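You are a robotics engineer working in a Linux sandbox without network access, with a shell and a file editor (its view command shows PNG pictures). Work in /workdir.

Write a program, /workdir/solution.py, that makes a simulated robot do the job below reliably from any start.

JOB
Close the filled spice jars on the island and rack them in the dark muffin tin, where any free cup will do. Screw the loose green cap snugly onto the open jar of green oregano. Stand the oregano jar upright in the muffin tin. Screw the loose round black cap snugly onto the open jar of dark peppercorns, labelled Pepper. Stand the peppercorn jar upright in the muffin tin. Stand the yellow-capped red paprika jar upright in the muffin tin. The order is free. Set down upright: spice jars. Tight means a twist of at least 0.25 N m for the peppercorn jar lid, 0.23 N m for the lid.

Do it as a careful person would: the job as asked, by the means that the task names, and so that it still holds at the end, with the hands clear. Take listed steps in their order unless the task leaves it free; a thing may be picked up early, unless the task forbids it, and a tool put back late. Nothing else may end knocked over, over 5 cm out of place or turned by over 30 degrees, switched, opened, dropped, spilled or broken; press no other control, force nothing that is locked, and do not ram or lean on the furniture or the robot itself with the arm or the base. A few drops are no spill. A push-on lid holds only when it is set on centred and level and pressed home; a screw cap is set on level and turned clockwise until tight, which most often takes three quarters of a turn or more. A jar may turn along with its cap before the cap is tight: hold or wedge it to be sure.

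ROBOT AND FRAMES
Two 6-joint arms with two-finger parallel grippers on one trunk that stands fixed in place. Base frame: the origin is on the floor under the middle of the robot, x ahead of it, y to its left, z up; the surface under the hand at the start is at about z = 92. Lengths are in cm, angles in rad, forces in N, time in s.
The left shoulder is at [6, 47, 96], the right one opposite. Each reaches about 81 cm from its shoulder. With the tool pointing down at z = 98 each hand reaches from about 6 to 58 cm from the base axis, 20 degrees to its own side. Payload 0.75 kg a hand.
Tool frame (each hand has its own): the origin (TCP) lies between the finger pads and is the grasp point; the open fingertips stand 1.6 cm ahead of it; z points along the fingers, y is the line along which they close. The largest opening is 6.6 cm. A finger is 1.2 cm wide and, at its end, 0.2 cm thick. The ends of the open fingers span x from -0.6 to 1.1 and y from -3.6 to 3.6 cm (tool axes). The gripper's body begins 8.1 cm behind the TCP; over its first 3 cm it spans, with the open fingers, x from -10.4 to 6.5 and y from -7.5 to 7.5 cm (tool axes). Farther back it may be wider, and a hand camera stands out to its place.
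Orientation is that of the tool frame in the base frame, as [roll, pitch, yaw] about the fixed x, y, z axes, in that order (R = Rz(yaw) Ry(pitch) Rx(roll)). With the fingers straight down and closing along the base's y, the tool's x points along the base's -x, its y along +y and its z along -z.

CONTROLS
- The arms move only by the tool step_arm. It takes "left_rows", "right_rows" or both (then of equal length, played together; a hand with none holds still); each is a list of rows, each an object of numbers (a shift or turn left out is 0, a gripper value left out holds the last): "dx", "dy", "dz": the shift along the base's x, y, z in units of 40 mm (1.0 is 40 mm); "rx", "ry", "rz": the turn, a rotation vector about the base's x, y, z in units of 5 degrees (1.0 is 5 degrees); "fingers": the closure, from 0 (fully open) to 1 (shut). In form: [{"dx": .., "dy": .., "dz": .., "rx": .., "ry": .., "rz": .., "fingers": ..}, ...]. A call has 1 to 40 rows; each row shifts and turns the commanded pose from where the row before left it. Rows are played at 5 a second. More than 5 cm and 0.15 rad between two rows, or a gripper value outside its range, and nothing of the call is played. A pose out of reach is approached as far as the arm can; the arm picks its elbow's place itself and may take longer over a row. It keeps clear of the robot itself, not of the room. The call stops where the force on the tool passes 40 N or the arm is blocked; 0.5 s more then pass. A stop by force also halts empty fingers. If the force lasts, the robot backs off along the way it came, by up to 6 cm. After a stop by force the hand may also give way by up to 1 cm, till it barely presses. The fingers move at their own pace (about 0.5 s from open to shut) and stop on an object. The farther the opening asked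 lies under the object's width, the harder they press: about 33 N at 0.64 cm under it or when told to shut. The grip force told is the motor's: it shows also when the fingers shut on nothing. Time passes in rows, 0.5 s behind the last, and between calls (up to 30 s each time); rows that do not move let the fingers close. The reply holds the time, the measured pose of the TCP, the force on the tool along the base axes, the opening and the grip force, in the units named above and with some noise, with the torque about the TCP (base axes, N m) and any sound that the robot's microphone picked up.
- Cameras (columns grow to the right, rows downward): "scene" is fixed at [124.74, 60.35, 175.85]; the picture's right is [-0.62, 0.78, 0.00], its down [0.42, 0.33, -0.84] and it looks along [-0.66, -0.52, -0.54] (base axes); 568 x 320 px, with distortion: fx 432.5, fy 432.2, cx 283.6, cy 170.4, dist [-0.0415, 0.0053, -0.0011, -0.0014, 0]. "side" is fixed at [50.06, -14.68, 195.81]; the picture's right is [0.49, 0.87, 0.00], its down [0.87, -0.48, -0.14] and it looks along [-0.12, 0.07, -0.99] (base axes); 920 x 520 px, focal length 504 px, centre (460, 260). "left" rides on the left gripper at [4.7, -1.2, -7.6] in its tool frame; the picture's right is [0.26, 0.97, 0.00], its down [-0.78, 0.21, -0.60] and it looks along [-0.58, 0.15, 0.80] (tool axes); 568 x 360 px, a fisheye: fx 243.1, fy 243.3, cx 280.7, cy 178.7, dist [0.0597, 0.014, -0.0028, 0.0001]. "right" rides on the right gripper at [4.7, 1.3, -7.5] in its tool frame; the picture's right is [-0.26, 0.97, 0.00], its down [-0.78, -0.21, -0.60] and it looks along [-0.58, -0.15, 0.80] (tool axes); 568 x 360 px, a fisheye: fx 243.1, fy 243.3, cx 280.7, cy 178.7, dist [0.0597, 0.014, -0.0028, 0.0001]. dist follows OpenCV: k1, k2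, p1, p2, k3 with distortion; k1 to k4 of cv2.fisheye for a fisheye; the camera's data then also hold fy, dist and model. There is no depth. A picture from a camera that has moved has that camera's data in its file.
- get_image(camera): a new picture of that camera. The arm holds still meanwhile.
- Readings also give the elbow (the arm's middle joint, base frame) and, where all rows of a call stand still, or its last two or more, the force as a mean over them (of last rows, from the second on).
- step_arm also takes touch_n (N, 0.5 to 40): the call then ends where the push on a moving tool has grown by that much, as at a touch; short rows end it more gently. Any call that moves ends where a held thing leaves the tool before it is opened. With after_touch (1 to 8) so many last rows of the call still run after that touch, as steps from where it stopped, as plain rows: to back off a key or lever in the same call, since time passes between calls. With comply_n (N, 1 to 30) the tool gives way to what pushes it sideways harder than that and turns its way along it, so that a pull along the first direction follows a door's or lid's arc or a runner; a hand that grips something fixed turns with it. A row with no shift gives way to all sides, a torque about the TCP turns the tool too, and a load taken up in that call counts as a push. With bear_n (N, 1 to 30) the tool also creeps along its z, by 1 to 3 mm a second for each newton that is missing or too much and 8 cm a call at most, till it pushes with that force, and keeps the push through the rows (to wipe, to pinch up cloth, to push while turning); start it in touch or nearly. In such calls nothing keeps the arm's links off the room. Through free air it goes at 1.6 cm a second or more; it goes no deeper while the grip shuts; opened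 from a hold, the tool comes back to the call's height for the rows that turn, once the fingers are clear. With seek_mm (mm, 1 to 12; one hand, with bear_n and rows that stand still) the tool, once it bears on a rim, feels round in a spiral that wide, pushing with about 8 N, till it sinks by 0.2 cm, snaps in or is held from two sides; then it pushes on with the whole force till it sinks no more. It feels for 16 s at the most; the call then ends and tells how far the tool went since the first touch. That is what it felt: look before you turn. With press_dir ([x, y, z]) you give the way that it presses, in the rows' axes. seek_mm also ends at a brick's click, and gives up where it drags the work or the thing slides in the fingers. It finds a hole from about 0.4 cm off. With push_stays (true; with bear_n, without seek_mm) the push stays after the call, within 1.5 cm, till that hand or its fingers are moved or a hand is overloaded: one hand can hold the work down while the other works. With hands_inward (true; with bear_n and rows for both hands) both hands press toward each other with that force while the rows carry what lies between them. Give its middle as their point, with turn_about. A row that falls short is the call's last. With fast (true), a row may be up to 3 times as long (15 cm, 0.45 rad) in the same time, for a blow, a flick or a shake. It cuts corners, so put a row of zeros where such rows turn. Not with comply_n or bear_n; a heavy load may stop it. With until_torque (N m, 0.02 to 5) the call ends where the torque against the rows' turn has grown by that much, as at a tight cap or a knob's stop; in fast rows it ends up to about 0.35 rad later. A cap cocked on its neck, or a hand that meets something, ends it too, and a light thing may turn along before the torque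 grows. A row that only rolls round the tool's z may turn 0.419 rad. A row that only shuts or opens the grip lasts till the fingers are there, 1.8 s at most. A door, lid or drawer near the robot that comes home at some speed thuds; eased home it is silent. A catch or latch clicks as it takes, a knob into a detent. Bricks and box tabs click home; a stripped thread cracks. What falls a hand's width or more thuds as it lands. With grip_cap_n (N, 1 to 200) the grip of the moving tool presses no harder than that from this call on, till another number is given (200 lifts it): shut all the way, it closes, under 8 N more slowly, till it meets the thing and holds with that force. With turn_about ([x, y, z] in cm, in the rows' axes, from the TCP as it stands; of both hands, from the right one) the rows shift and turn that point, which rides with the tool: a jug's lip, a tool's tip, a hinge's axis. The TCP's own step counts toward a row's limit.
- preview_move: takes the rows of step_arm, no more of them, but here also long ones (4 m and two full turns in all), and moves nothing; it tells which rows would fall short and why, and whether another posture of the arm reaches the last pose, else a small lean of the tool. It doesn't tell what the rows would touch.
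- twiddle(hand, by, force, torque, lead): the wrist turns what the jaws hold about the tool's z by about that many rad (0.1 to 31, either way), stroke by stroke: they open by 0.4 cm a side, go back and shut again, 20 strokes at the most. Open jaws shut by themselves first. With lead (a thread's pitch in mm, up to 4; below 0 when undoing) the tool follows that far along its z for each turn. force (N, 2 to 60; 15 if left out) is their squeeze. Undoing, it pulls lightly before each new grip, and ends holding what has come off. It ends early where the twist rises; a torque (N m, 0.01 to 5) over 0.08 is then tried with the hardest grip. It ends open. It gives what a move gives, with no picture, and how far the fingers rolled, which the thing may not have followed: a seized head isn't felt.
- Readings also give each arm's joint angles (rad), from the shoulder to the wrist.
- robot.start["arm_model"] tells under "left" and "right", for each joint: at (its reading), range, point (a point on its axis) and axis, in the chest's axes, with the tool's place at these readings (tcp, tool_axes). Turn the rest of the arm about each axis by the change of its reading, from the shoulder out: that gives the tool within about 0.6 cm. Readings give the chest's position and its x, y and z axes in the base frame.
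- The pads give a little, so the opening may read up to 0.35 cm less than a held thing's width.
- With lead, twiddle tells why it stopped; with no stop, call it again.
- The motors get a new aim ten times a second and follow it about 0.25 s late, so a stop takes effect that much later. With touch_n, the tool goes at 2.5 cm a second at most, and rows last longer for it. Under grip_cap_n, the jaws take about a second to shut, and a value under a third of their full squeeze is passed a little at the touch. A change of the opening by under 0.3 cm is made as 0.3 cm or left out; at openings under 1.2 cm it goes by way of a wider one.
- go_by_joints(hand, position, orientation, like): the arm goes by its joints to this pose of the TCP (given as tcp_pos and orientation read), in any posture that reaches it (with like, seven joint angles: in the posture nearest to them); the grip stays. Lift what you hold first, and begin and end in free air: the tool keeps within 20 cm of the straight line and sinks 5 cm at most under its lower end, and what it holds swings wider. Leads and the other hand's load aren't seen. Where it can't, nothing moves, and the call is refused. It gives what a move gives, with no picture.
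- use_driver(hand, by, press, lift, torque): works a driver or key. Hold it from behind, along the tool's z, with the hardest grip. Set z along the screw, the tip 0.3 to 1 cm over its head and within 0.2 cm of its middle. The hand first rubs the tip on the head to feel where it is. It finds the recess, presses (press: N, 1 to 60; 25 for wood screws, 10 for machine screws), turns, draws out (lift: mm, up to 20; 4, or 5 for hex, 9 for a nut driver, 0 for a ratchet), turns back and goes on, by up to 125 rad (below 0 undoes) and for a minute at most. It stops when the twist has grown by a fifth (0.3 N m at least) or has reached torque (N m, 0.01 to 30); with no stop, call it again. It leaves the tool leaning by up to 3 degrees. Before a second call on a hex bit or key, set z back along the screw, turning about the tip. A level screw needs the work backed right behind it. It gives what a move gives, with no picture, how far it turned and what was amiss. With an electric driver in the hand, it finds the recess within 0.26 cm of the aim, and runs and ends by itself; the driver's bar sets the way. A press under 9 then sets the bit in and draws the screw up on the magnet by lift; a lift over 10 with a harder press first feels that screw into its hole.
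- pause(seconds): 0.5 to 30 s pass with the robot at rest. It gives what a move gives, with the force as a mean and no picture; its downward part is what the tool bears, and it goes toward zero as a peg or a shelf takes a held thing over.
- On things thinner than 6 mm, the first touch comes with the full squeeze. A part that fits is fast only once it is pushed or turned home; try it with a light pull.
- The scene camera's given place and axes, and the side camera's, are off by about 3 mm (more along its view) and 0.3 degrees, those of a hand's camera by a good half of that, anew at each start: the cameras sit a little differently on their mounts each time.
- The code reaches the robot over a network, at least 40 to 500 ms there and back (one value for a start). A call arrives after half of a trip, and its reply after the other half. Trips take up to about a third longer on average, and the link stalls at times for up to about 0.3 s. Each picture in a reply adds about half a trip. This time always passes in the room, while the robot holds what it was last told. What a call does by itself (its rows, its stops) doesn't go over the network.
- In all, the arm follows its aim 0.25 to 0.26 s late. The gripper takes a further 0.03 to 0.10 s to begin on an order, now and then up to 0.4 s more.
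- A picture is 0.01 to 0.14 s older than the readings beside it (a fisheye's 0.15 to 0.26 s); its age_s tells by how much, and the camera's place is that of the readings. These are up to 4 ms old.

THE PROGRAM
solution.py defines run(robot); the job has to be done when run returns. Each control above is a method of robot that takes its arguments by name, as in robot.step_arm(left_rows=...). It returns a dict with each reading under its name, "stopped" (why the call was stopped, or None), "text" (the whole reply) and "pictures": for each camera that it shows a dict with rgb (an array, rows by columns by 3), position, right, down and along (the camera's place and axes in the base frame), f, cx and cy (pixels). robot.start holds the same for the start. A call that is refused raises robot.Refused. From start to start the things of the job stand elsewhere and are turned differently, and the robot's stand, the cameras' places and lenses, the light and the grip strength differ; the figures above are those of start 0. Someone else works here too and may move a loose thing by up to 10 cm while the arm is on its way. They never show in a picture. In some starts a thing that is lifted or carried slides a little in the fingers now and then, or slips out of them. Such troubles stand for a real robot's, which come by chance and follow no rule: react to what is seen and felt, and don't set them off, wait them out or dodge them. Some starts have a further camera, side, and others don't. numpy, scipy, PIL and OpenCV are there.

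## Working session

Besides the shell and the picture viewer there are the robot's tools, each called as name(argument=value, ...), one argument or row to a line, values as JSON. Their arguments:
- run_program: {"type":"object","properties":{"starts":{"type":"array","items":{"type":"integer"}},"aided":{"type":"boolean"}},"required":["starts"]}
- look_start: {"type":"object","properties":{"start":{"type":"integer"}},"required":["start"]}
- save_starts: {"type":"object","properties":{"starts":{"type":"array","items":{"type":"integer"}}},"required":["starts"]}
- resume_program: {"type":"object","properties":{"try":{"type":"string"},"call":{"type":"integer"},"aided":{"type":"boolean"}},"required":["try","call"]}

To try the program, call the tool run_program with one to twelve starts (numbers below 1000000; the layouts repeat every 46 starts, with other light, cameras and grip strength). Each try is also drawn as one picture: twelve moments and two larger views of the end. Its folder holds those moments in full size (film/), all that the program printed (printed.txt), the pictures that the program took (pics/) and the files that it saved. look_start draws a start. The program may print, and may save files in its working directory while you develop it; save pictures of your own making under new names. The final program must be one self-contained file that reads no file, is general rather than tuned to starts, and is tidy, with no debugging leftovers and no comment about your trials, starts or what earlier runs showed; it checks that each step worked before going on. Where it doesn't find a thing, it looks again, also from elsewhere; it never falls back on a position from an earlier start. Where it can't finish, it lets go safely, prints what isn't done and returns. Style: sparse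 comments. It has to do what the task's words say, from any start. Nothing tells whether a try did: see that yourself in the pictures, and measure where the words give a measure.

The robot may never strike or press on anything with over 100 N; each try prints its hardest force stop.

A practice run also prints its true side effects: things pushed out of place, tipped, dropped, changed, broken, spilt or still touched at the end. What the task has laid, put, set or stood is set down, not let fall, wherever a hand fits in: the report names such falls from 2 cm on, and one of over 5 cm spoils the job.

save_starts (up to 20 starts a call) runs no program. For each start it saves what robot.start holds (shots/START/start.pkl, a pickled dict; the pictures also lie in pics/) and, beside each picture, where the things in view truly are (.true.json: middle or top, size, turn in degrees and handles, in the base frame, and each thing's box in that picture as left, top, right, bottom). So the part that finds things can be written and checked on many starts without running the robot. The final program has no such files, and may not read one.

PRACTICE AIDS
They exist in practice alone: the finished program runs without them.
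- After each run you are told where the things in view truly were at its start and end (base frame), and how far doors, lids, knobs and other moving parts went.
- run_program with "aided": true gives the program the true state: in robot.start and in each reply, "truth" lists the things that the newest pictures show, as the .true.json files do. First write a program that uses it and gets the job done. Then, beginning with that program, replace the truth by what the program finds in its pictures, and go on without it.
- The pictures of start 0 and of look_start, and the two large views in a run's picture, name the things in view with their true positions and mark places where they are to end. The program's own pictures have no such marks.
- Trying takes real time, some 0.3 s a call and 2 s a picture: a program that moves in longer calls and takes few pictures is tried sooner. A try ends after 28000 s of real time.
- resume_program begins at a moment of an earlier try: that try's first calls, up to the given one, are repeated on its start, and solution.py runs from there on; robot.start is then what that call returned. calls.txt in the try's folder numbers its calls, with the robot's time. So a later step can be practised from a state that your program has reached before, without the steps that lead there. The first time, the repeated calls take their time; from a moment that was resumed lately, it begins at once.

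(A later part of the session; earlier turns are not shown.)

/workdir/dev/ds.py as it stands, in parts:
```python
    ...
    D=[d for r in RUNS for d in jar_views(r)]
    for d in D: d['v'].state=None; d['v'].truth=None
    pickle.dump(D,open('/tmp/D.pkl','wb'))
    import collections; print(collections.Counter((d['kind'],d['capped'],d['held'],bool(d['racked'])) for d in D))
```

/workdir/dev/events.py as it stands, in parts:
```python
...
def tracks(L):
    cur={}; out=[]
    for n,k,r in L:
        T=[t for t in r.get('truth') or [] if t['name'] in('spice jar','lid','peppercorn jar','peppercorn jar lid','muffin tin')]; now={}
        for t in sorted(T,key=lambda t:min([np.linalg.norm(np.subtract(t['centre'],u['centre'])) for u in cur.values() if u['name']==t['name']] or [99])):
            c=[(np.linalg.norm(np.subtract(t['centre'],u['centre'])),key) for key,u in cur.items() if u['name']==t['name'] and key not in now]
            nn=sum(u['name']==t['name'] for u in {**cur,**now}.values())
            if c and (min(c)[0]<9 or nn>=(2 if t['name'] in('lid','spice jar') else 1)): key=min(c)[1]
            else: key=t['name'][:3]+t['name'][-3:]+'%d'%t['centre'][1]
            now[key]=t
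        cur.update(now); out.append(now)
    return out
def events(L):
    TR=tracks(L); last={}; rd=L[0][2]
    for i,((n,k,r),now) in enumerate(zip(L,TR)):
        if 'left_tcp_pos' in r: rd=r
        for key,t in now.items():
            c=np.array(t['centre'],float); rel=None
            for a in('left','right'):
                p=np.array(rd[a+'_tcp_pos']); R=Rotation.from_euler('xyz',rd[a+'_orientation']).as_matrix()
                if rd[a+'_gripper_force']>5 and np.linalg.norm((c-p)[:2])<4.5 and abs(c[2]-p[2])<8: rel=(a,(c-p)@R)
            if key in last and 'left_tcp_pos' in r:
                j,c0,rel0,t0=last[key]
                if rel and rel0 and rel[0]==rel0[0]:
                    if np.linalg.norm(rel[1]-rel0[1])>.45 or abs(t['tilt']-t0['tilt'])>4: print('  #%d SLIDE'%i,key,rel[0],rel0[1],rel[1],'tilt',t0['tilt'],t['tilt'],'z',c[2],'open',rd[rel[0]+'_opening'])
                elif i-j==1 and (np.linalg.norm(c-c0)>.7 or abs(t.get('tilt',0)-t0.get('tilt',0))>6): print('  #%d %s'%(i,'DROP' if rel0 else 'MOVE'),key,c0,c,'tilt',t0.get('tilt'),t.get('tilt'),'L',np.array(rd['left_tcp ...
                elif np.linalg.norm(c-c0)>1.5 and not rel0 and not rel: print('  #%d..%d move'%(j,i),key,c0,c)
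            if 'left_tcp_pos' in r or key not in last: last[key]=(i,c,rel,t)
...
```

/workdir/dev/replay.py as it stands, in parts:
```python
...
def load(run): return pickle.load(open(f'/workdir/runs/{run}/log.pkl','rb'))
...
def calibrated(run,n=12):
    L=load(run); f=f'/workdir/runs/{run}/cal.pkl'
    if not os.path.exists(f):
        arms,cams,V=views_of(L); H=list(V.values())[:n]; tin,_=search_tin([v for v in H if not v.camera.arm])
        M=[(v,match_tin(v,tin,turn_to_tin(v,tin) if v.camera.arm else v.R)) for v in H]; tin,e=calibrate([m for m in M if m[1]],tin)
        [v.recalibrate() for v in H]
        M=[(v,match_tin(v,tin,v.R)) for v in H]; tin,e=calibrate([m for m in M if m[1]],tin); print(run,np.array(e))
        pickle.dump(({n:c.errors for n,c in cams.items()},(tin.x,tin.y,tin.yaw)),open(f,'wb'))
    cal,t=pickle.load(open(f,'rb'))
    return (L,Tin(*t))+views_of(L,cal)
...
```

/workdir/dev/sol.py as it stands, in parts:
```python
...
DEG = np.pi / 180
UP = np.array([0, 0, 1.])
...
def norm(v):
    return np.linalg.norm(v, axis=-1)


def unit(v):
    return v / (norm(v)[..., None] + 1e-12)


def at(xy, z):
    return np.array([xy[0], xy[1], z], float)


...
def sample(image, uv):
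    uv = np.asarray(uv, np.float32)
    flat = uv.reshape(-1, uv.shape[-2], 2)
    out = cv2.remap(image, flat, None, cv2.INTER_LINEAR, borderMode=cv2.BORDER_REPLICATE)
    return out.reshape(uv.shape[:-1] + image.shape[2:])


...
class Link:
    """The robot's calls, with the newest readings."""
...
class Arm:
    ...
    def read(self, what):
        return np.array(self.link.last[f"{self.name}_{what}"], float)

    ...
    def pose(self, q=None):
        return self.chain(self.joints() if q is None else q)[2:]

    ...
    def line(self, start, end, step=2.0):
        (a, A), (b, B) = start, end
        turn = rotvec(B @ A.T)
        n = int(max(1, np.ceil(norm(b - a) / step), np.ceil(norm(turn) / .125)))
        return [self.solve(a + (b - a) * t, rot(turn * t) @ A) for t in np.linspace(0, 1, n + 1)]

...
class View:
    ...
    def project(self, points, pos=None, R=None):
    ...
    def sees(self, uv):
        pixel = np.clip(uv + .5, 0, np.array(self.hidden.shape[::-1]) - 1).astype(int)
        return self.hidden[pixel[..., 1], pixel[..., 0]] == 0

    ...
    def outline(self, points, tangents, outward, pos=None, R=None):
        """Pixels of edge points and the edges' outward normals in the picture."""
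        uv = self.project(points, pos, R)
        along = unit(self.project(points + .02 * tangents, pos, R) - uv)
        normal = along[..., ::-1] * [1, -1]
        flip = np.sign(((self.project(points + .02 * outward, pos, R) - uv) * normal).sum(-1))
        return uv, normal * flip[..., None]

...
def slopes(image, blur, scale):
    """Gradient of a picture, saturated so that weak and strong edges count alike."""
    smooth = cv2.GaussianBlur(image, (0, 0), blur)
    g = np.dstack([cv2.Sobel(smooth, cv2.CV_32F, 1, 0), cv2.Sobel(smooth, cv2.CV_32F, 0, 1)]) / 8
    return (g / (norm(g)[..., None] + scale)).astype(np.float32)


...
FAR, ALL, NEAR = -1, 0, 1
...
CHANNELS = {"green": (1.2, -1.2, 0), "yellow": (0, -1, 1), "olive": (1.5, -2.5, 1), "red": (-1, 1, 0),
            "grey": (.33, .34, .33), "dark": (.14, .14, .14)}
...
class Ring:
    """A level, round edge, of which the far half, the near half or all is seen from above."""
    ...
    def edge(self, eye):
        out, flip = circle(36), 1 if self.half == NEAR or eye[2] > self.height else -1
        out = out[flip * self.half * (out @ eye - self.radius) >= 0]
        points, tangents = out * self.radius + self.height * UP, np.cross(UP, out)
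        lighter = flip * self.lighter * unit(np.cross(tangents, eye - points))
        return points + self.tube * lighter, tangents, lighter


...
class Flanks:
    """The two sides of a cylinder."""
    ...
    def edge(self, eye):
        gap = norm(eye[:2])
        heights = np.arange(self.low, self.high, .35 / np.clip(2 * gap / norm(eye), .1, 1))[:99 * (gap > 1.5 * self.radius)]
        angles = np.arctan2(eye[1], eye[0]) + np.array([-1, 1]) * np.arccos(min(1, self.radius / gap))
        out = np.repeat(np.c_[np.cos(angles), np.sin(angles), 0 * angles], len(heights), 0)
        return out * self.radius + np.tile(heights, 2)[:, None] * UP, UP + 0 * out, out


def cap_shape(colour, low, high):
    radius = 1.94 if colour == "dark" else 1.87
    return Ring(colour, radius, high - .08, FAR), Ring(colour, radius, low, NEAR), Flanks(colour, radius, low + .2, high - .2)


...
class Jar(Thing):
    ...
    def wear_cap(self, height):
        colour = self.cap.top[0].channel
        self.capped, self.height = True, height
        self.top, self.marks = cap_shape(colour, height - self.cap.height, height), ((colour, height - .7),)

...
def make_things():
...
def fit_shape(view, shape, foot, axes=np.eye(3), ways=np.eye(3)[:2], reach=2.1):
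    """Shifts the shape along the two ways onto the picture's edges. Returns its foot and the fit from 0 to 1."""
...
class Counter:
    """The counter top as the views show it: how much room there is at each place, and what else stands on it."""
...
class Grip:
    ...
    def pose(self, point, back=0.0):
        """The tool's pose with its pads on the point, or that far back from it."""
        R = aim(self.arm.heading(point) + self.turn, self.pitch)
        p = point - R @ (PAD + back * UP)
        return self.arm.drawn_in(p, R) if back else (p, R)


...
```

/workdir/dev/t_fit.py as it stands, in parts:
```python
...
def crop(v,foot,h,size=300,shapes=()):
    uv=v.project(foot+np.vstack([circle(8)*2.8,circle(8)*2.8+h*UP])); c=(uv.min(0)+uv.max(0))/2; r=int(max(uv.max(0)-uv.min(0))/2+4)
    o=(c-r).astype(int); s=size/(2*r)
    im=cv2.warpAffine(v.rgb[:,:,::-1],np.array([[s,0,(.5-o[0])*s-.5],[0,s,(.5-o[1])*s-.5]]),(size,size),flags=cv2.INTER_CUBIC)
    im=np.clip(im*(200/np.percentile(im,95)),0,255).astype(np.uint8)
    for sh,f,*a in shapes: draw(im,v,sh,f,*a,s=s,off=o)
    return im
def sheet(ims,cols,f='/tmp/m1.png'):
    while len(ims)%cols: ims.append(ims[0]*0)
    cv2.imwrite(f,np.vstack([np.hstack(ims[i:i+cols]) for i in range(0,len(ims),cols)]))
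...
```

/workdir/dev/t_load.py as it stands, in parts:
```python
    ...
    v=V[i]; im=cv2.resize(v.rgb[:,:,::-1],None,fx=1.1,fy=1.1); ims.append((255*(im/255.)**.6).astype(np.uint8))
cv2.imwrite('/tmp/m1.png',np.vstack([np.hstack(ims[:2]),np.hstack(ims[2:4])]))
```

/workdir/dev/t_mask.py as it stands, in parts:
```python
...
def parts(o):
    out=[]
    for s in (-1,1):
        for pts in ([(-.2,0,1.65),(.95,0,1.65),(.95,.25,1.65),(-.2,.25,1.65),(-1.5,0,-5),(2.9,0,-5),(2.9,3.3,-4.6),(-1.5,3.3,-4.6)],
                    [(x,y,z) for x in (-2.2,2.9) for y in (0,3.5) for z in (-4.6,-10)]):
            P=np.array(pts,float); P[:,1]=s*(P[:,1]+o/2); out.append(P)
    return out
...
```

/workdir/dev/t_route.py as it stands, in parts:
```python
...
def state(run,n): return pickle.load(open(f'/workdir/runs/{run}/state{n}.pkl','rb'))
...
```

```bash
cd /workdir; cat > dev/t_open.py <<'EOF'
from replay import *
from events import tracks
rows=[]
for run in sorted(glob.glob('runs/019*')+glob.glob('runs/022*')):
    run=run[5:]; L=load(run); TR=tracks(L)
    if not os.path.exists(f'runs/{run}/cal.pkl'): continue
    cal,t=pickle.load(open(f'runs/{run}/cal.pkl','rb')); tt=[u for u in L[0][2]['truth'] if u['name']=='muffin tin'][0]; off=np.r_[np.subtract(t[:2],tt['centre'][:2]),0]
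    class R_: start=L[0][2]
    link=Link(R_); arms={n:Arm(link,n) for n in ('left','right')}
    for n in arms: arms[n].zero=cal[n][:6]
    for i,(n,k,r) in enumerate(L):
        for a,arm in arms.items():
            rr=k.get(a+'_rows')
            if rr and rr[0].get('fingers')==1:
                link.last=r; p,R=arm.pose()
                for key,t in TR[i].items():
                    c=np.array(t['centre'])+off
                    if key.startswith(sys.argv[1]) and norm((c-p)[:2])<3 and p[2]<100:
                        h=np.arctan2(R[1,1],R[0,1])/DEG; ax=c+(p[2]-c[2])*UP; ahead=unit(np.cross(R[:,1],UP)); ahead*=np.sign(ahead@R[:,2]) if abs(ahead@R[:,2])>.1 else 1
                        rows.append((round((t['yaw']-h)%90),round(r[a+'_opening'],2),round(r[a+'_gripper_force']),round(np.arcsin(-R[2,2])/DEG),round((ax-p)@ahead,1),round(p[2]-92,1),run[1:3]+'_'+run[9:],i))
for r in sorted(rows,key=lambda r:r[1]): print(*r,sep='\t')
EOF
python dev/t_open.py pepjar
```

```text
44	4.07	25	48	-1.3	6.6	22_10	255
73	4.09	33	36	-1.1	6.7	22_6	379
67	4.11	24	10	-0.6	6.9	22_7	410
44	4.14	32	10	-0.4	6.8	22_1	443
43	4.17	33	10	-0.7	6.7	22_11	801
61	4.19	25	10	-0.6	7.0	22_10	204
22	4.26	24	26	-0.3	7.1	19_7	101
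22	4.26	24	26	-0.3	6.9	22_7	94
75	4.39	34	60	-0.5	6.7	22_9	372
77	4.39	32	60	-0.0	6.5	22_9	472
45	4.41	24	60	-0.5	6.8	19_7	158
45	4.41	24	60	-0.6	6.8	19_7	207
46	4.41	24	60	-0.6	6.7	19_7	228
46	4.41	24	60	-0.6	6.7	19_7	257
45	4.41	24	60	-0.5	6.7	19_7	345
44	4.41	24	60	-0.6	6.6	19_7	367
45	4.41	24	60	-0.5	6.7	19_7	394
45	4.41	24	60	-0.6	6.6	19_7	420
46	4.41	24	60	-0.5	6.7	19_7	439
45	4.41	24	60	-0.7	6.8	19_7	461
45	4.41	24	60	-0.5	6.8	19_7	488
45	4.41	24	60	-0.5	6.6	19_7	509
72	4.41	32	60	-0.9	6.6	22_1	292
19	4.42	33	60	-0.0	6.7	22_11	859
29	4.43	23	48	-0.2	6.7	19_3	256
8	4.44	33	10	0.5	6.6	22_6	327
81	4.47	33	75	-0.1	6.6	22_13	94
64	4.48	33	60	-0.4	6.6	22_11	741
2	4.49	33	60	-0.6	6.6	22_6	264
59	4.52	32	60	-0.3	6.8	22_1	493
89	4.52	33	10	0.8	6.8	22_9	431
1	4.56	24	48	0.6	6.7	22_7	780
```

```bash
cd /workdir; python - <<'EOF'
import re
s=open('dev/ds.py').read()
s=s.replace("for d in D: d['v'].state=None; d['v'].truth=None","""for d in D:
        v=d['v']
        if v.camera: v.tool=v.camera.arm.pose(v.joints+v.camera.errors[:6]); v.opening=v.state[v.name+'_opening']
        v.state=v.truth=v.camera=v.log=v.grey=None""")
s+='''
def dataset():
    D=pickle.load(open('/tmp/D.pkl','rb'))
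    for d in D:
        v=d['v']
        if v.log is None: v.log=np.log(v.rgb.astype(np.float32)+6); v.grey=np.ascontiguousarray(v.log.mean(2))
    return D
'''
open('dev/ds.py','w').write(s)
EOF
time python dev/ds.py; ls -la /tmp/D.pkl; free -g | head -2
cat > dev/t_sig.py <<'EOF'
from ds import *
D=dataset(); kind=sys.argv[1]; ch=np.array(CHANNELS[sys.argv[2]],np.float32)
rs=np.arange(1.2,2.7,.03); hs=np.arange(-.6,13.4,.05); out=[]
for capped in (0,1):
  S={}
  for d in D:
    if d['kind']!=kind or d['capped']!=capped or d['racked']: continue
    v=d['v']; foot=d['foot']; eye=v.pos-foot
    if norm(eye-6*UP)>20: continue
    f=slopes(v.log@ch,1.,.05); a0=np.arctan2(eye[1],eye[0])
    R_,H_=np.meshgrid(rs,hs)
    for name,angs in (('near',np.linspace(-.9,.9,7)),('far',np.pi+np.linspace(-.9,.9,7)),('flank',(-1,1))):
        for a in angs:
            A=a0+(a*np.arccos(R_/norm(eye[:2])) if name=='flank' else a+0*R_)
            o=np.stack([np.cos(A),np.sin(A),0*A],-1); P=foot+o*R_[...,None]+H_[...,None]*UP
            t=UP+0*o if name=='flank' else np.cross(UP,o); w=o if name=='flank' else UP+0*o
            uv,n=v.outline(P,t,w); ok=v.sees(uv); val=(sample(f,uv)*n).sum(-1)
            s=S.setdefault(name,[0,0,0]); s[0]=s[0]+val*ok; s[1]=s[1]+ok; s[2]+=1
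  if S:
    for name in S:
        m=S[name][0]/np.maximum(S[name][1],10); im=np.dstack([np.clip(-m,0,1),0*m,np.clip(m,0,1)])[::-1]*420
        im=cv2.resize(np.clip(im,0,255).astype(np.uint8),None,fx=4,fy=3,interpolation=cv2.INTER_NEAREST)
        for h in range(14): y=int((hs[-1]-h)/.05*3+1); cv2.putText(im,str(h),(0,y+4),0,.4,(255,255,255)); cv2.line(im,(16,y),(26,y),(255,255,255))
        for r in (1.5,2,2.5): x=int((r-rs[0])/.03*4+2); cv2.line(im,(x,0),(x,900),(0,90,0))
        cv2.putText(im,name+str(capped),(40,12),0,.45,(255,255,255)); out.append(im)
cv2.imwrite('/tmp/m1.png',np.hstack(out))
EOF
rm -f /tmp/m1.png; time python dev/t_sig.py pep grey
```

```text
Counter({('ore', False, False, False): 144, ('pep', True, False, False): 117, ('pep', False, False, False): 90, ('ore', True, False, False): 62, ('pap', True, False, False): 45, ('pap', True, False, True): 22, ('ore', True, True, False): 18, ('ore', True, False, True): 14, ('pap', True, True, False): 12, ('pep', False, True, False): 11, ('ore', False, True, False): 8, ('pep', True, True, False): 7, ('ore', True, True, True): 6, ('pap', True, True, True): 5, ('pep', True, True, True): 4, ('pep', True, False, True): 3})
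-rw-r--r-- 1 agent agent 425024555 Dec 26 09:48 /tmp/D.pkl
               total        used        free      shared  buff/cache   available
Mem:               3           0           2           0           1           3
real	0m13.434s
user	0m10.647s
sys	0m2.918s

real	0m9.828s
user	0m9.367s
sys	0m0.598s
```

View /tmp/m1.png

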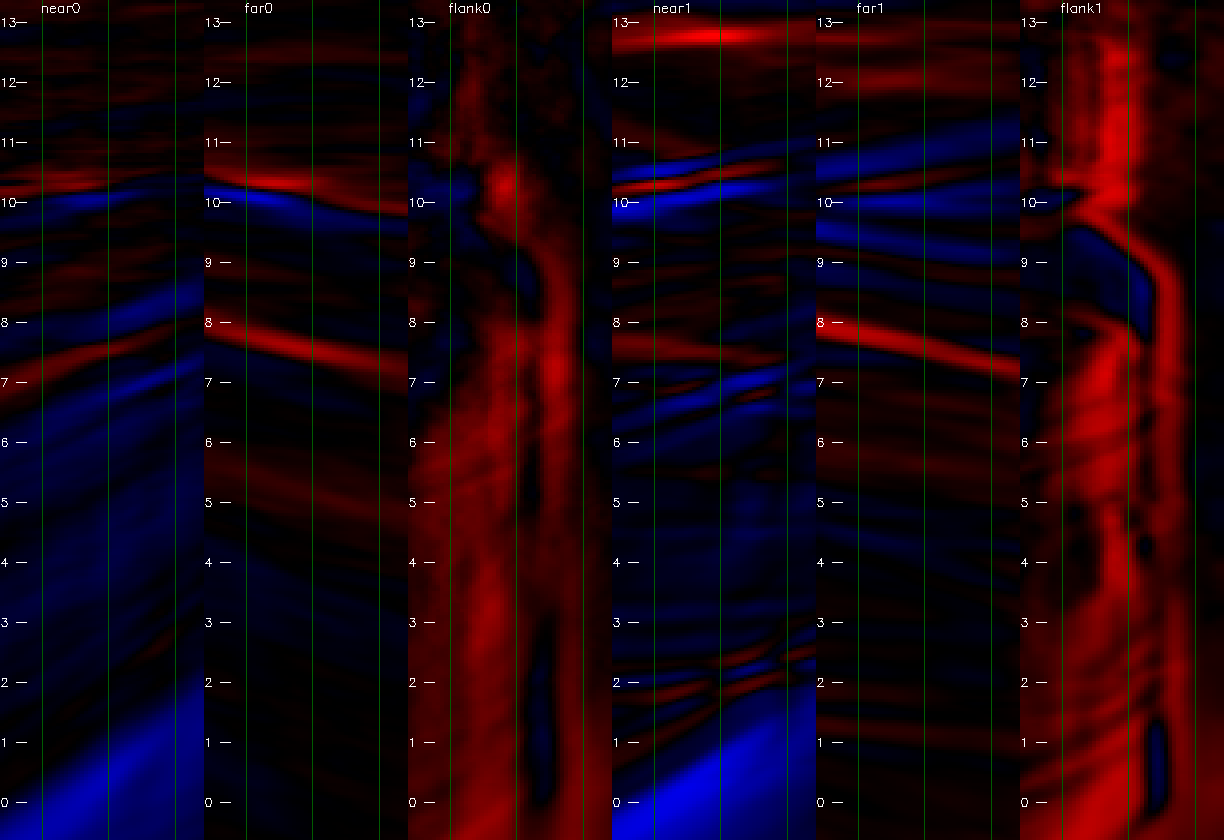

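```bash
cd /workdir; cat > dev/t_sig.py <<'EOF'
from ds import *
from scipy.optimize import minimize
D=dataset(); kind=sys.argv[1]; ch=np.array(CHANNELS[sys.argv[2]],np.float32)
rs=np.arange(1.2,2.7,.03); hs=np.arange(-.6,13.4,.05); out=[]
def model(kind,capped,top):
    if kind=='pep':
        b=(Flanks("grey",2.3,1,8.6),Flanks("dark",2.0,1.2,7.4),Ring("dark",2.0,7.4,FAR),Ring("dark",2.0,.6,NEAR),Ring("grey",2.3,6.85,NEAR))
        return b+(cap_shape('dark',top-2.2,top) if capped else (Ring("dark",1.8,10.05,ALL,1,.14),Ring("dark",1.8,10.05,ALL,-1,.14)))
    jars,caps=make_things(); j=jars[kind=='ore']
    if capped and kind=='ore': j.wear_cap(top)
    return j.shape+(Flanks('grey',2.15,.5,5.8),)
def fit3(v,shape,foot):
    F={p.channel:slopes(v.log@np.array(CHANNELS[p.channel],np.float32),1.3,.04) for p in shape}; parts=[]
    for p in shape:
        P,T,Lg=p.edge(v.pos-foot)
        if len(P): parts.append((F[p.channel],P,v.outline(foot+P,T,Lg)[1]))
    for span,step in ((.6,.15),(.15,.05),(.04,.02)):
        l=np.arange(-span,span+1e-6,step); sh=np.array(list(itertools.product(l,l,l))); tot=cnt=0
        for f,P,n in parts:
            uv=v.project(foot+P+sh[:,None]); ok=v.sees(uv); tot=tot+((sample(f,uv)*n).sum(2)*ok).sum(1); cnt=cnt+ok.sum(1)
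        sc=tot/np.maximum(cnt,1); foot=foot+sh[sc.argmax()]
    return foot,sc.max()
for capped in (0,1):
  S={}; E=[]
  for d in D:
    if d['kind']!=kind or d['capped']!=capped or d['racked']: continue
    v=d['v']; foot=d['foot']
    if norm(v.pos-foot-6*UP)>18: continue
    foot,sc=fit3(v,model(kind,capped,d['top']),foot+.2*UP); eye=v.pos-foot; u=at(unit(-eye[:2]),0); e=foot-d['foot']; E.append((e@u,e@np.cross(UP,u),e[2],sc))
    f=slopes(v.log@ch,.8,.05); a0=np.arctan2(eye[1],eye[0])
    R_,H_=np.meshgrid(rs,hs)
    for name,angs in (('near',np.linspace(-1.1,1.1,9)),('far',np.pi+np.linspace(-1.1,1.1,9)),('flank',(-1,1))):
        for a in angs:
            A=a0+(a*np.arccos(R_/norm(eye[:2])) if name=='flank' else a+0*R_)
            o=np.stack([np.cos(A),np.sin(A),0*A],-1); P=foot+o*R_[...,None]+H_[...,None]*UP
            t=UP+0*o if name=='flank' else np.cross(UP,o); w=o if name=='flank' else UP+0*o
            uv,n=v.outline(P,t,w); ok=v.sees(uv); val=(sample(f,uv)*n).sum(-1)
            s=S.setdefault(name,[0,0,0]); s[0]=s[0]+val*ok; s[1]=s[1]+ok; s[2]+=1
  if S:
    print(capped,len(E),'mean',np.mean(E,0),'sd',np.std(E,0))
    for name in S:
        m=S[name][0]/np.maximum(S[name][1],10); im=np.dstack([np.clip(-m,0,1),0*m,np.clip(m,0,1)])[::-1]*420
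        im=cv2.resize(np.clip(im,0,255).astype(np.uint8),None,fx=4,fy=3,interpolation=cv2.INTER_NEAREST)
        for h in range(14): y=int((hs[-1]-h)/.05*3+1); cv2.putText(im,str(h),(0,y+4),0,.4,(255,255,255)); cv2.line(im,(16,y),(200,y),(0,60,0))
        for r in (1.5,2,2.3): x=int((r-rs[0])/.03*4+2); cv2.line(im,(x,0),(x,900),(0,90,0))
        cv2.putText(im,name+str(capped),(40,12),0,.45,(255,255,255)); out.append(im)
cv2.imwrite('/tmp/m1.png',np.hstack(out))
EOF
rm -f /tmp/m1.png; time python dev/t_sig.py pep grey
```

```text
0 37 mean [0.  0.  0.2 0.4] sd [0.3 0.3 0.2 0.1]
1 64 mean [ 0.3 -0.  -0.   0.4] sd [0.3 0.1 0.3 0.1]
real	0m18.336s
user	0m16.369s
sys	0m2.072s
```

View /tmp/m1.png

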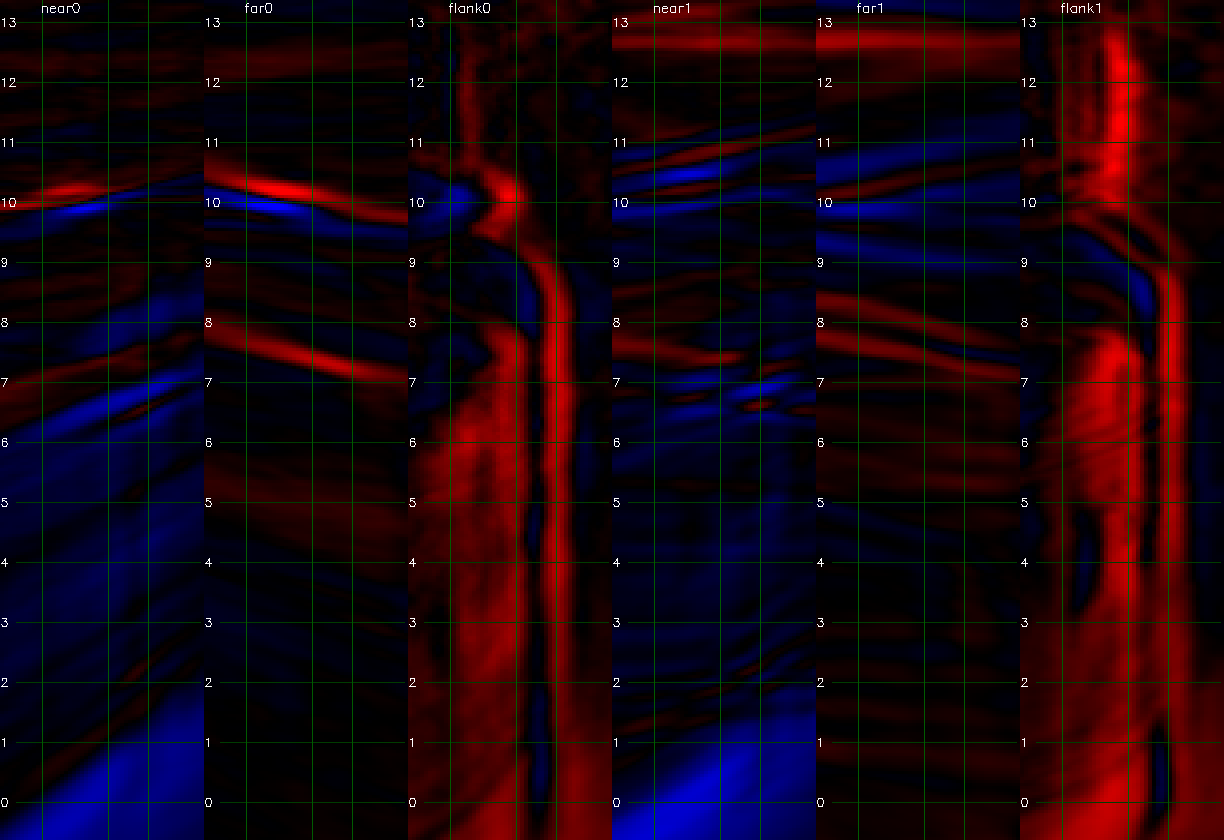

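```bash
cd /workdir; sed -i 's/print(capped,len(E),.mean.,np.mean(E,0),.sd.,np.std(E,0))/print(capped,len(E),"mean",np.mean(E,0).round(2).tolist(),"sd",np.std(E,0).round(2).tolist())/' dev/t_sig.py; rm -f /tmp/m1.png; python dev/t_sig.py ore grey; cp /tmp/m1.png /tmp/a.png; python dev/t_sig.py ore olive; cp /tmp/m1.png /tmp/b.png; python dev/t_sig.py pap red; python -c "
import cv2,numpy as np
a,b,c=[cv2.imread('/tmp/'+n+'.png') for n in('a','b','m1')]
cv2.imwrite('/tmp/m1.png',np.hstack([a,b[:,:612]])[150:])"
```

```text
1 32 mean [0.23, -0.02, 0.1, 0.58] sd [0.28, 0.23, 0.21, 0.07]/workdir/dev/t_sig.py:34: RuntimeWarning: invalid value encountered in arccos
  A=a0+(a*np.arccos(R_/norm(eye[:2])) if name=='flank' else a+0*R_)
/workdir/dev/sol.py:343: RuntimeWarning: invalid value encountered in cast
  pixel = np.clip(uv + .5, 0, np.array(self.hidden.shape[::-1]) - 1).astype(int)
Traceback (most recent call last):
  File "/workdir/dev/t_sig.py", line 37, in <module>
    uv,n=v.outline(P,t,w); ok=v.sees(uv); val=(sample(f,uv)*n).sum(-1)
                              ~~~~~~^^^^
  File "/workdir/dev/sol.py", line 344, in sees
    return self.hidden[pixel[..., 1], pixel[..., 0]] == 0
           ~~~~~~~~~~~^^^^^^^^^^^^^^^^^^^^^^^^^^^^^^
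IndexError: index -9223372036854775808 is out of bounds for axis 0 with size 360
cp: cannot stat '/tmp/m1.png': No such file or directory
/workdir/dev/t_sig.py:34: RuntimeWarning: invalid value encountered in arccos
  A=a0+(a*np.arccos(R_/norm(eye[:2])) if name=='flank' else a+0*R_)
/workdir/dev/sol.py:343: RuntimeWarning: invalid value encountered in cast
  pixel = np.clip(uv + .5, 0, np.array(self.hidden.shape[::-1]) - 1).astype(int)
Traceback (most recent call last):
  File "/workdir/dev/t_sig.py", line 37, in <module>
    uv,n=v.outline(P,t,w); ok=v.sees(uv); val=(sample(f,uv)*n).sum(-1)
                              ~~~~~~^^^^
  File "/workdir/dev/sol.py", line 344, in sees
    return self.hidden[pixel[..., 1], pixel[..., 0]] == 0
           ~~~~~~~~~~~^^^^^^^^^^^^^^^^^^^^^^^^^^^^^^
IndexError: index -9223372036854775808 is out of bounds for axis 0 with size 360
cp: cannot stat '/tmp/m1.png': No such file or directory
[ WARN:0@0.008] global loadsave.cpp:275 findDecoder imread_('/tmp/a.png'): can't open/read file: check file path/integrity
[ WARN:0@0.008] global loadsave.cpp:275 findDecoder imread_('/tmp/b.png'): can't open/read file: check file path/integrity
Traceback (most recent call last):
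  File "<string>", line 4, in <module>
    cv2.imwrite('/tmp/m1.png',np.hstack([a,b[:,:612]])[150:])
                                           ~^^^^^^^^
TypeError: 'NoneType' object is not subscriptable
```

View /tmp/m1.png

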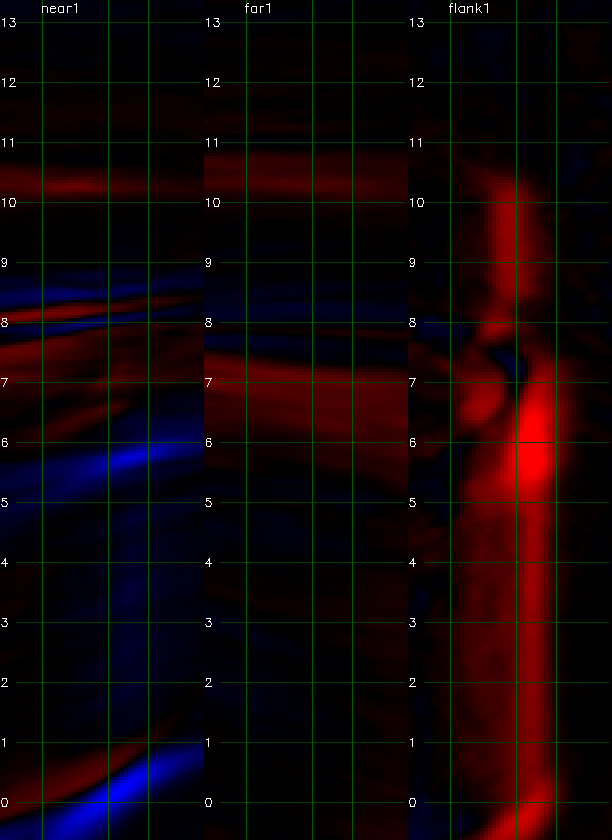

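```bash
cd /workdir; cat > dev/t_loc.py <<'EOF'
from ds import *
D=dataset(); kind=sys.argv[1]
def thing(d):
    jars,caps=make_things(); j=jars[('pap','ore','pep').index(d['kind'])]
    if d['capped'] and j.cap: j.wear_cap(j.closed_height+(.15 if d['top']>j.closed_height+.1 else 0))
    return j
B1=(Flanks("grey",2.3,1,8.6),Flanks("dark",1.98,1.2,7.4),Ring("dark",2.0,7.4,FAR),Ring("dark",2.0,.45,NEAR),Ring("grey",2.3,6.8,NEAR))
B2=(Flanks("grey",2.3,3,8.6),Flanks("dark",1.98,4.5,7.4),Ring("dark",2.0,7.4,FAR),Ring("grey",2.3,6.8,NEAR))
MODELS={'old':lambda j:j.shape,'B1':lambda j:B1+j.top,'B2':lambda j:B2+j.top} if kind=='pep' else {'old':lambda j:j.shape,'fl':lambda j:j.shape+(Flanks('grey',2.15,.8,5.6),)}
rng=np.random.default_rng(0)
S=[d for d in D if d['kind']==kind and not d['racked'] and not d['held'] and norm((d['v'].pos-d['foot'])[:2])>5]
for d in S: d['j']=at(rng.normal(0,.5,2),0)
for name,m in MODELS.items():
  for dz in (0,.2):
    E=[]
    for d in S:
        j=thing(d); v=d['v']; f,sc=fit_shape(v,m(j),at(d['foot'],92+dz)+d['j']); ray=d['foot']+6*UP-v.pos; u=at(unit(ray[:2]),0); e=f-d['foot']
        E.append((e@u,e@np.cross(UP,u),sc,norm(ray),-unit(ray)[2],d['capped']))
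    E=np.array(E)
    for c in (0,1):
        s=''
        for lab,sel in (('far',E[:,3]>18.5),('steep',(E[:,3]<=18.5)&(E[:,4]>.6)),('mid',(E[:,3]<=18.5)&(E[:,4]<=.6)&(E[:,4]>.3)),('level',(E[:,3]<=18.5)&(E[:,4]<=.3))):
            e=E[sel&(E[:,5]==c)]
            if len(e): s+=' %s n%d d%+.2f±%.2f mx%.1f l%.2f f%.2f/%.2f|'%(lab,len(e),np.median(e[:,0]),np.std(e[:,0]),abs(e[:,0]).max(),abs(e[:,1]).max(),np.median(e[:,2]),e[:,2].min())
        if s: print(name,dz,c,s)
EOF
time python dev/t_loc.py pep; python dev/t_loc.py ore; python dev/t_loc.py pap
```

```text
old 0 0  far n48 d+0.05±0.58 mx2.3 l2.37 f0.42/0.04| steep n14 d+0.20±0.27 mx0.8 l0.23 f0.51/0.33| mid n11 d+0.38±1.30 mx2.9 l2.36 f0.33/0.03| level n2 d-0.85±0.26 mx1.1 l0.12 f0.41/0.40|
old 0 1  far n58 d+0.17±0.45 mx2.4 l0.34 f0.57/0.14| steep n6 d+0.21±0.28 mx0.5 l0.30 f0.46/0.40| mid n30 d-0.84±0.91 mx2.2 l0.45 f0.38/0.35| level n23 d+0.63±1.20 mx3.0 l0.26 f0.29/0.11|
old 0.2 0  far n48 d-0.24±0.52 mx3.0 l2.37 f0.39/0.04| steep n14 d-0.20±0.26 mx0.6 l0.30 f0.46/0.31| mid n11 d-0.34±0.82 mx2.6 l0.94 f0.31/0.03| level n2 d+1.42±1.06 mx2.5 l0.14 f0.54/0.54|
old 0.2 1  far n58 d-0.06±0.48 mx2.2 l0.33 f0.61/0.16| steep n6 d-0.29±0.27 mx0.8 l0.36 f0.44/0.30| mid n30 d-1.30±0.87 mx2.6 l0.52 f0.34/0.21| level n23 d+1.10±1.21 mx3.4 l0.78 f0.27/0.13|
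B1 0 0  far n48 d+0.04±0.27 mx1.3 l2.25 f0.36/0.06| steep n14 d+0.18±0.25 mx0.8 l0.33 f0.36/0.17| mid n11 d+0.36±0.58 mx1.4 l1.48 f0.26/0.08| level n2 d+1.79±1.02 mx2.8 l0.16 f0.29/0.26|
B1 0 1  far n58 d+0.18±0.25 mx1.1 l0.64 f0.42/0.14| steep n6 d+0.11±0.39 mx1.1 l0.71 f0.34/0.24| mid n30 d+0.26±0.13 mx0.9 l0.33 f0.37/0.24| level n23 d+0.76±1.47 mx3.0 l0.99 f0.23/0.14|
B1 0.2 0  far n48 d-0.22±0.31 mx1.2 l1.26 f0.36/0.05| steep n14 d-0.14±0.26 mx0.7 l0.17 f0.35/0.16| mid n11 d-0.08±1.00 mx2.3 l1.42 f0.22/0.10| level n2 d+1.21±0.75 mx2.0 l0.13 f0.36/0.33|
B1 0.2 1  far n58 d-0.07±0.28 mx0.9 l0.64 f0.41/0.08| steep n6 d-0.01±0.49 mx0.8 l0.38 f0.34/0.22| mid n30 d-0.01±0.15 mx0.7 l0.58 f0.37/0.21| level n23 d+1.04±1.24 mx3.4 l0.95 f0.26/0.18|
B2 0 0  far n48 d+0.05±0.22 mx0.8 l1.14 f0.41/0.07| steep n14 d+0.19±0.25 mx0.8 l0.32 f0.44/0.23| mid n11 d+0.37±0.97 mx2.6 l2.62 f0.26/0.07| level n2 d+1.46±1.09 mx2.6 l0.24 f0.27/0.27|
B2 0 1  far n58 d+0.22±0.21 mx1.1 l1.67 f0.50/0.09| steep n6 d+0.26±0.33 mx1.1 l0.69 f0.45/0.25| mid n30 d+0.31±0.13 mx0.9 l0.33 f0.42/0.25| level n23 d+0.74±1.61 mx3.1 l1.18 f0.22/0.16|
B2 0.2 0  far n48 d-0.23±0.41 mx2.5 l1.24 f0.41/0.07| steep n14 d-0.12±0.80 mx2.9 l0.24 f0.41/0.16| mid n11 d-0.13±1.04 mx2.3 l1.84 f0.23/0.08| level n2 d+1.21±0.78 mx2.0 l0.13 f0.38/0.33|
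B2 0.2 1  far n58 d-0.05±0.29 mx1.3 l0.61 f0.50/0.04| steep n6 d-0.00±0.52 mx1.0 l0.37 f0.42/0.23| mid n30 d-0.02±0.15 mx0.8 l0.60 f0.40/0.21| level n23 d+1.28±1.33 mx3.4 l0.99 f0.26/0.16|
old 0 0  far n46 d+0.10±0.30 mx0.8 l0.49 f0.43/0.26| steep n13 d+0.13±0.09 mx0.2 l0.46 f0.32/0.28| mid n27 d+0.21±0.20 mx0.6 l0.49 f0.37/0.25| level n6 d+0.54±0.30 mx0.8 l0.13 f0.33/0.27|
old 0 1  far n22 d+0.11±0.15 mx0.7 l0.41 f0.62/0.56| steep n6 d+0.19±0.12 mx0.3 l0.25 f0.52/0.42| mid n11 d+0.32±0.12 mx0.6 l0.41 f0.52/0.44| level n23 d-0.12±0.45 mx1.0 l0.53 f0.46/0.29|
old 0.2 0  far n46 d-0.07±0.35 mx1.3 l0.51 f0.42/0.22| steep n13 d-0.04±0.05 mx0.2 l0.48 f0.34/0.29| mid n27 d-0.04±0.20 mx0.4 l0.51 f0.36/0.21| level n6 d-0.32±1.06 mx1.7 l0.90 f0.25/0.23|
old 0.2 1  far n22 d-0.07±0.15 mx0.5 l0.40 f0.61/0.55| steep n6 d+0.04±0.13 mx0.2 l0.24 f0.56/0.51| mid n11 d-0.08±0.16 mx0.4 l0.28 f0.51/0.43| level n23 d-0.06±0.38 mx1.1 l0.34 f0.43/0.28|
fl 0 0  far n46 d+0.13±0.37 mx1.4 l0.50 f0.40/0.25| steep n13 d+0.14±0.80 mx2.5 l1.08 f0.31/0.18| mid n27 d+0.21±0.21 mx0.6 l0.64 f0.38/0.22| level n6 d+0.65±0.24 mx1.0 l0.14 f0.30/0.25|
fl 0 1  far n22 d+0.13±0.15 mx0.7 l0.40 f0.56/0.45| steep n6 d+0.22±0.12 mx0.3 l0.29 f0.48/0.43| mid n11 d+0.34±0.13 mx0.6 l0.37 f0.47/0.38| level n23 d-0.08±0.46 mx0.9 l0.40 f0.41/0.30|
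fl 0.2 0  far n46 d-0.03±0.44 mx1.2 l0.51 f0.39/0.20| steep n13 d-0.01±0.82 mx3.0 l0.45 f0.29/0.16| mid n27 d-0.03±0.61 mx3.0 l0.47 f0.35/0.21| level n6 d-0.21±0.99 mx1.7 l1.18 f0.30/0.22|
fl 0.2 1  far n22 d-0.04±0.15 mx0.5 l0.39 f0.56/0.44| steep n6 d+0.06±0.12 mx0.2 l0.26 f0.49/0.43| mid n11 d-0.08±0.16 mx0.3 l0.66 f0.46/0.38| level n23 d+0.08±0.39 mx1.1 l0.60 f0.40/0.30|
old 0 1  far n24 d+0.02±0.29 mx0.8 l0.61 f0.64/0.41| steep n4 d+0.07±0.10 mx0.2 l0.31 f0.68/0.68| mid n8 d+0.32±0.35 mx1.2 l0.40 f0.57/0.39| level n8 d+0.38±0.36 mx1.1 l0.35 f0.52/0.34|
old 0.2 1  far n24 d-0.02±0.26 mx0.6 l0.60 f0.64/0.40| steep n4 d-0.04±0.09 mx0.2 l0.31 f0.66/0.64| mid n8 d-0.06±0.44 mx1.1 l0.34 f0.55/0.37| level n8 d-0.12±0.55 mx1.1 l0.26 f0.46/0.31|
fl 0 1  far n24 d+0.13±0.29 mx0.9 l0.61 f0.59/0.41| steep n4 d+0.10±0.09 mx0.2 l0.27 f0.60/0.56| mid n8 d+0.34±0.32 mx1.1 l0.41 f0.57/0.39| level n8 d+0.41±0.35 mx1.1 l0.33 f0.53/0.39|
fl 0.2 1  far n24 d+0.03±0.25 mx0.6 l0.61 f0.57/0.41| steep n4 d-0.02±0.09 mx0.1 l0.32 f0.58/0.52| mid n8 d-0.04±0.47 mx1.2 l0.39 f0.53/0.39| level n8 d+0.05±0.47 mx0.9 l0.26 f0.44/0.37|
real	0m56.374s
user	0m52.365s
sys	0m4.089s
```

```bash
cd /workdir; cat > dev/t_x.py <<'EOF'
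from ds import *
D=dataset()
B1=(Flanks("grey",2.3,1,8.6),Flanks("dark",1.98,1.2,7.4),Ring("dark",2.0,7.4,FAR),Ring("dark",2.0,.45,NEAR),Ring("grey",2.3,6.8,NEAR))
ims=[]
for d in D:
    v=d['v']; ray=d['foot']+6*UP-v.pos
    if d['kind']=='pep' and not d['racked'] and norm(ray)<18.5 and -unit(ray)[2]<.3 and d['capped']:
        m=B1+cap_shape('dark',d['top']-2.2,d['top']); im=crop(v,d['foot'],12.6,340,[(m,d['foot']+.18*UP)]); cv2.putText(im,'%s %d %.1f'%(d['run'][9:],d['i'],d['top']),(3,12),0,.45,(0,255,0)); ims.append(im)
print(len(ims)); sheet(ims[::3][:10],5)
EOF
rm -f /tmp/m1.png; python dev/t_x.py
```

```text
24
```

View /tmp/m1.png

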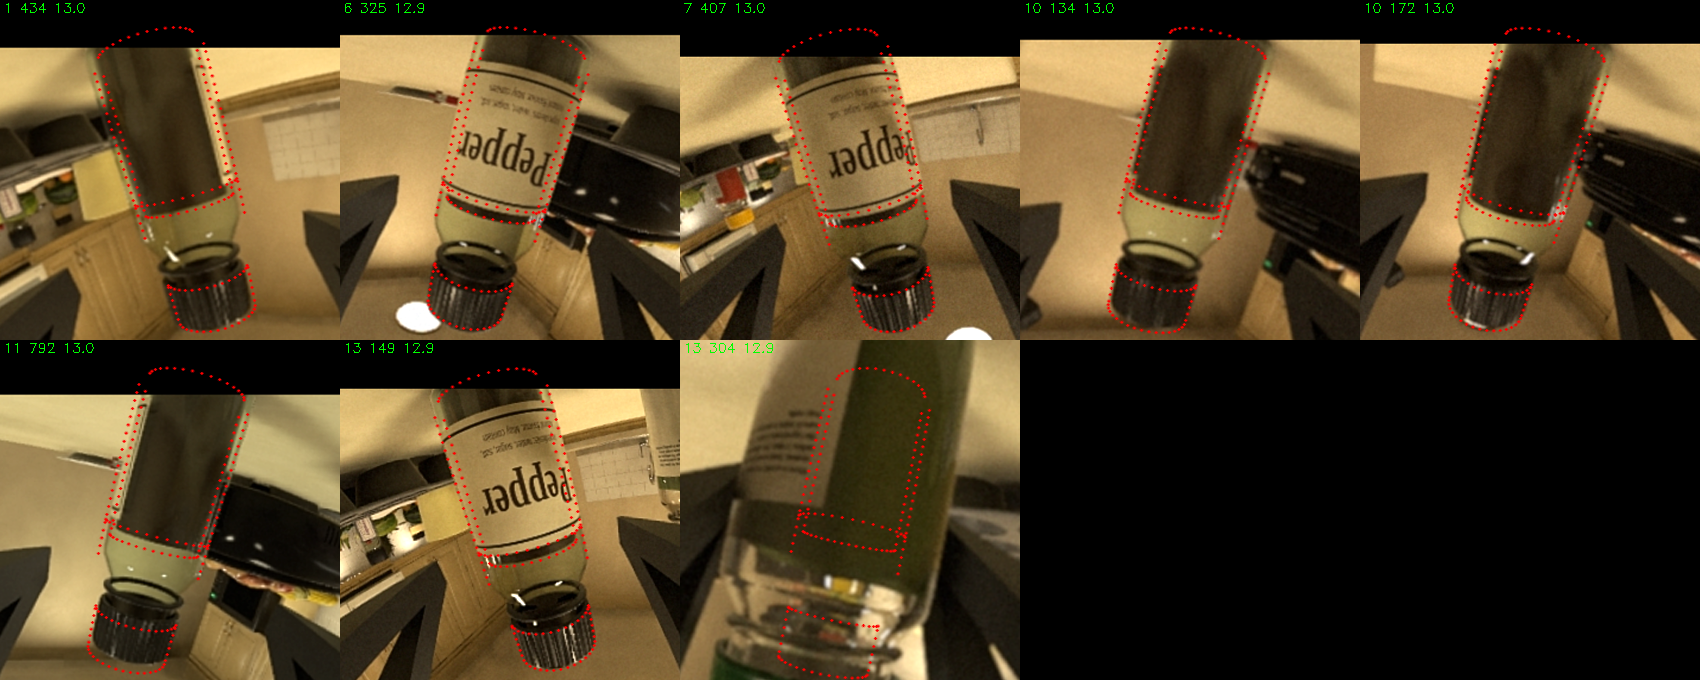

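```bash
cd /workdir; cp -r dev/src dev/src_v2; cat dev/ed.py; grep -h "seat" runs/022_start*/details.txt | grep True | head -3; python - <<'EOF'
import sys; sys.path.insert(0,'/workdir/dev')
from ds import *
D=pickle.load(open('/tmp/D.pkl','rb'))
import collections
print(collections.Counter((d['kind'],round(d['top'],2)) for d in D if d['top']))
EOF
cat dev/t_dry.py
```

```text
def sub(f,a,b):
    f='/workdir/dev/src/'+f; s=open(f).read(); assert s.count(a)==1,(f,a,s.count(a)); open(f,'w').write(s.replace(a,b))
def between(f,a,b,new):
    f='/workdir/dev/src/'+f; s=open(f).read(); i=s.index(a); j=s.index(b,i) if b else len(s); open(f,'w').write(s[:i]+new+s[j:])
B,A,V,TI,TH,W,P,E,J='1_base.py 2_arm.py 3_view.py 4_tin.py 5_things.py 6_world.py 7_plan.py 8_eyes.py 9_job.py'.split()
#162 seat ore True 0 (array([-0.1,  0.1,  4.7]), 1, 1)
#423 seat pep True 0 (array([ 0.1, -0.2,  5.9]), 6, 1)
#123 seat pep True 0 (array([-0.1, -0.1,  5.7]), 1, 1)
Counter({('pap', np.float64(10.3)): 75, ('pep', np.float64(12.75)): 74, ('ore', np.float64(10.3)): 42, ('ore', np.float64(10.6)): 31, ('pep', np.float64(12.85)): 26, ('pep', np.float64(12.95)): 20, ('ore', np.float64(10.4)): 17, ('pep', np.float64(12.65)): 11, ('ore', np.float64(10.5)): 10, ('pap', np.float64(10.4)): 9})
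from replay import *
from summ2 import things
class FakeCounter:
    def __init__(s,edge,ymax):
        s.grid=Grid((12,-90),(100,90),1); x,y=s.grid.xy[...,0],s.grid.xy[...,1]; s.room=s.inside=np.minimum(x-edge,ymax-y); s.foreign=x*0+99
rng=np.random.default_rng(1); jit=float(sys.argv[1]); S=[int(a) for a in sys.argv[2:]] or range(46)
for s in S:
    d=pickle.load(open(f'shots/{s}/start.pkl','rb')); o=things(s)
    if 'grn' not in o:
        if s+46>=54: continue
        o=things(s+46)
    class R_: start=d
    link=Link(R_); arms=[Arm(link,n) for n in ('left','right')]; W=World(arms); t=o['tin']; W.tin=Tin(*t['centre'][:2],t['yaw']*DEG)
    for th,k in zip(W.jars+W.caps,('pap','ore','pep','grn','blk')): th.xy=np.array(o[k]['centre'][:2],float)
    edge=27 if o['grn']['centre'][0]<38 else 32; edge=min(edge,o['grn']['centre'][0]-5); W.counter=FakeCounter(edge,W.tin.y+38)
    if jit:
        th=rng.choice(W.standing())
        for _ in range(50):
            xy=th.xy+rng.uniform(4,jit)*circle(36)[rng.integers(36),:2]
            if xy[0]>edge+3 and W.tin.distance(xy)>3.5 and all(norm(xy-u.xy)>5.5 for u in W.standing() if u is not th): th.xy=xy; break
    P=Planner(W); out=[]; t0=time.time()
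    for n in range(16):
        if all(j.racked for j in W.jars): break
        try: st=P.next_step()
        except Trouble: out.append('STUCK'); break
        if st[0]=='carry':
            p=st[1]; p.thing.xy=p.xy+rng.normal(0,.15,2); out.append('%s%s%d%s'%(p.thing.name[:3],p.take.arm.name[0].upper(),round(p.take.pitch/DEG),'>%d,%d'%tuple(p.xy) if p.cup is None else '#%.0f'%p.cost))
            if p.cup is not None: p.thing.cup=p.cup; p.thing.base=CUP_FLOOR
        elif st[0]=='cap': st[2].wear_cap(st[2].closed_height); out.append('C'+st[1].name[0])
        else: st[2].tight=True; out.append('T'+st[1].name[0])
    else: out.append('LOOP')
    if not jit or len(out)>9 or out[-1] in('STUCK','LOOP'): print(s,*out,'%.0fs'%(time.time()-t0))
```

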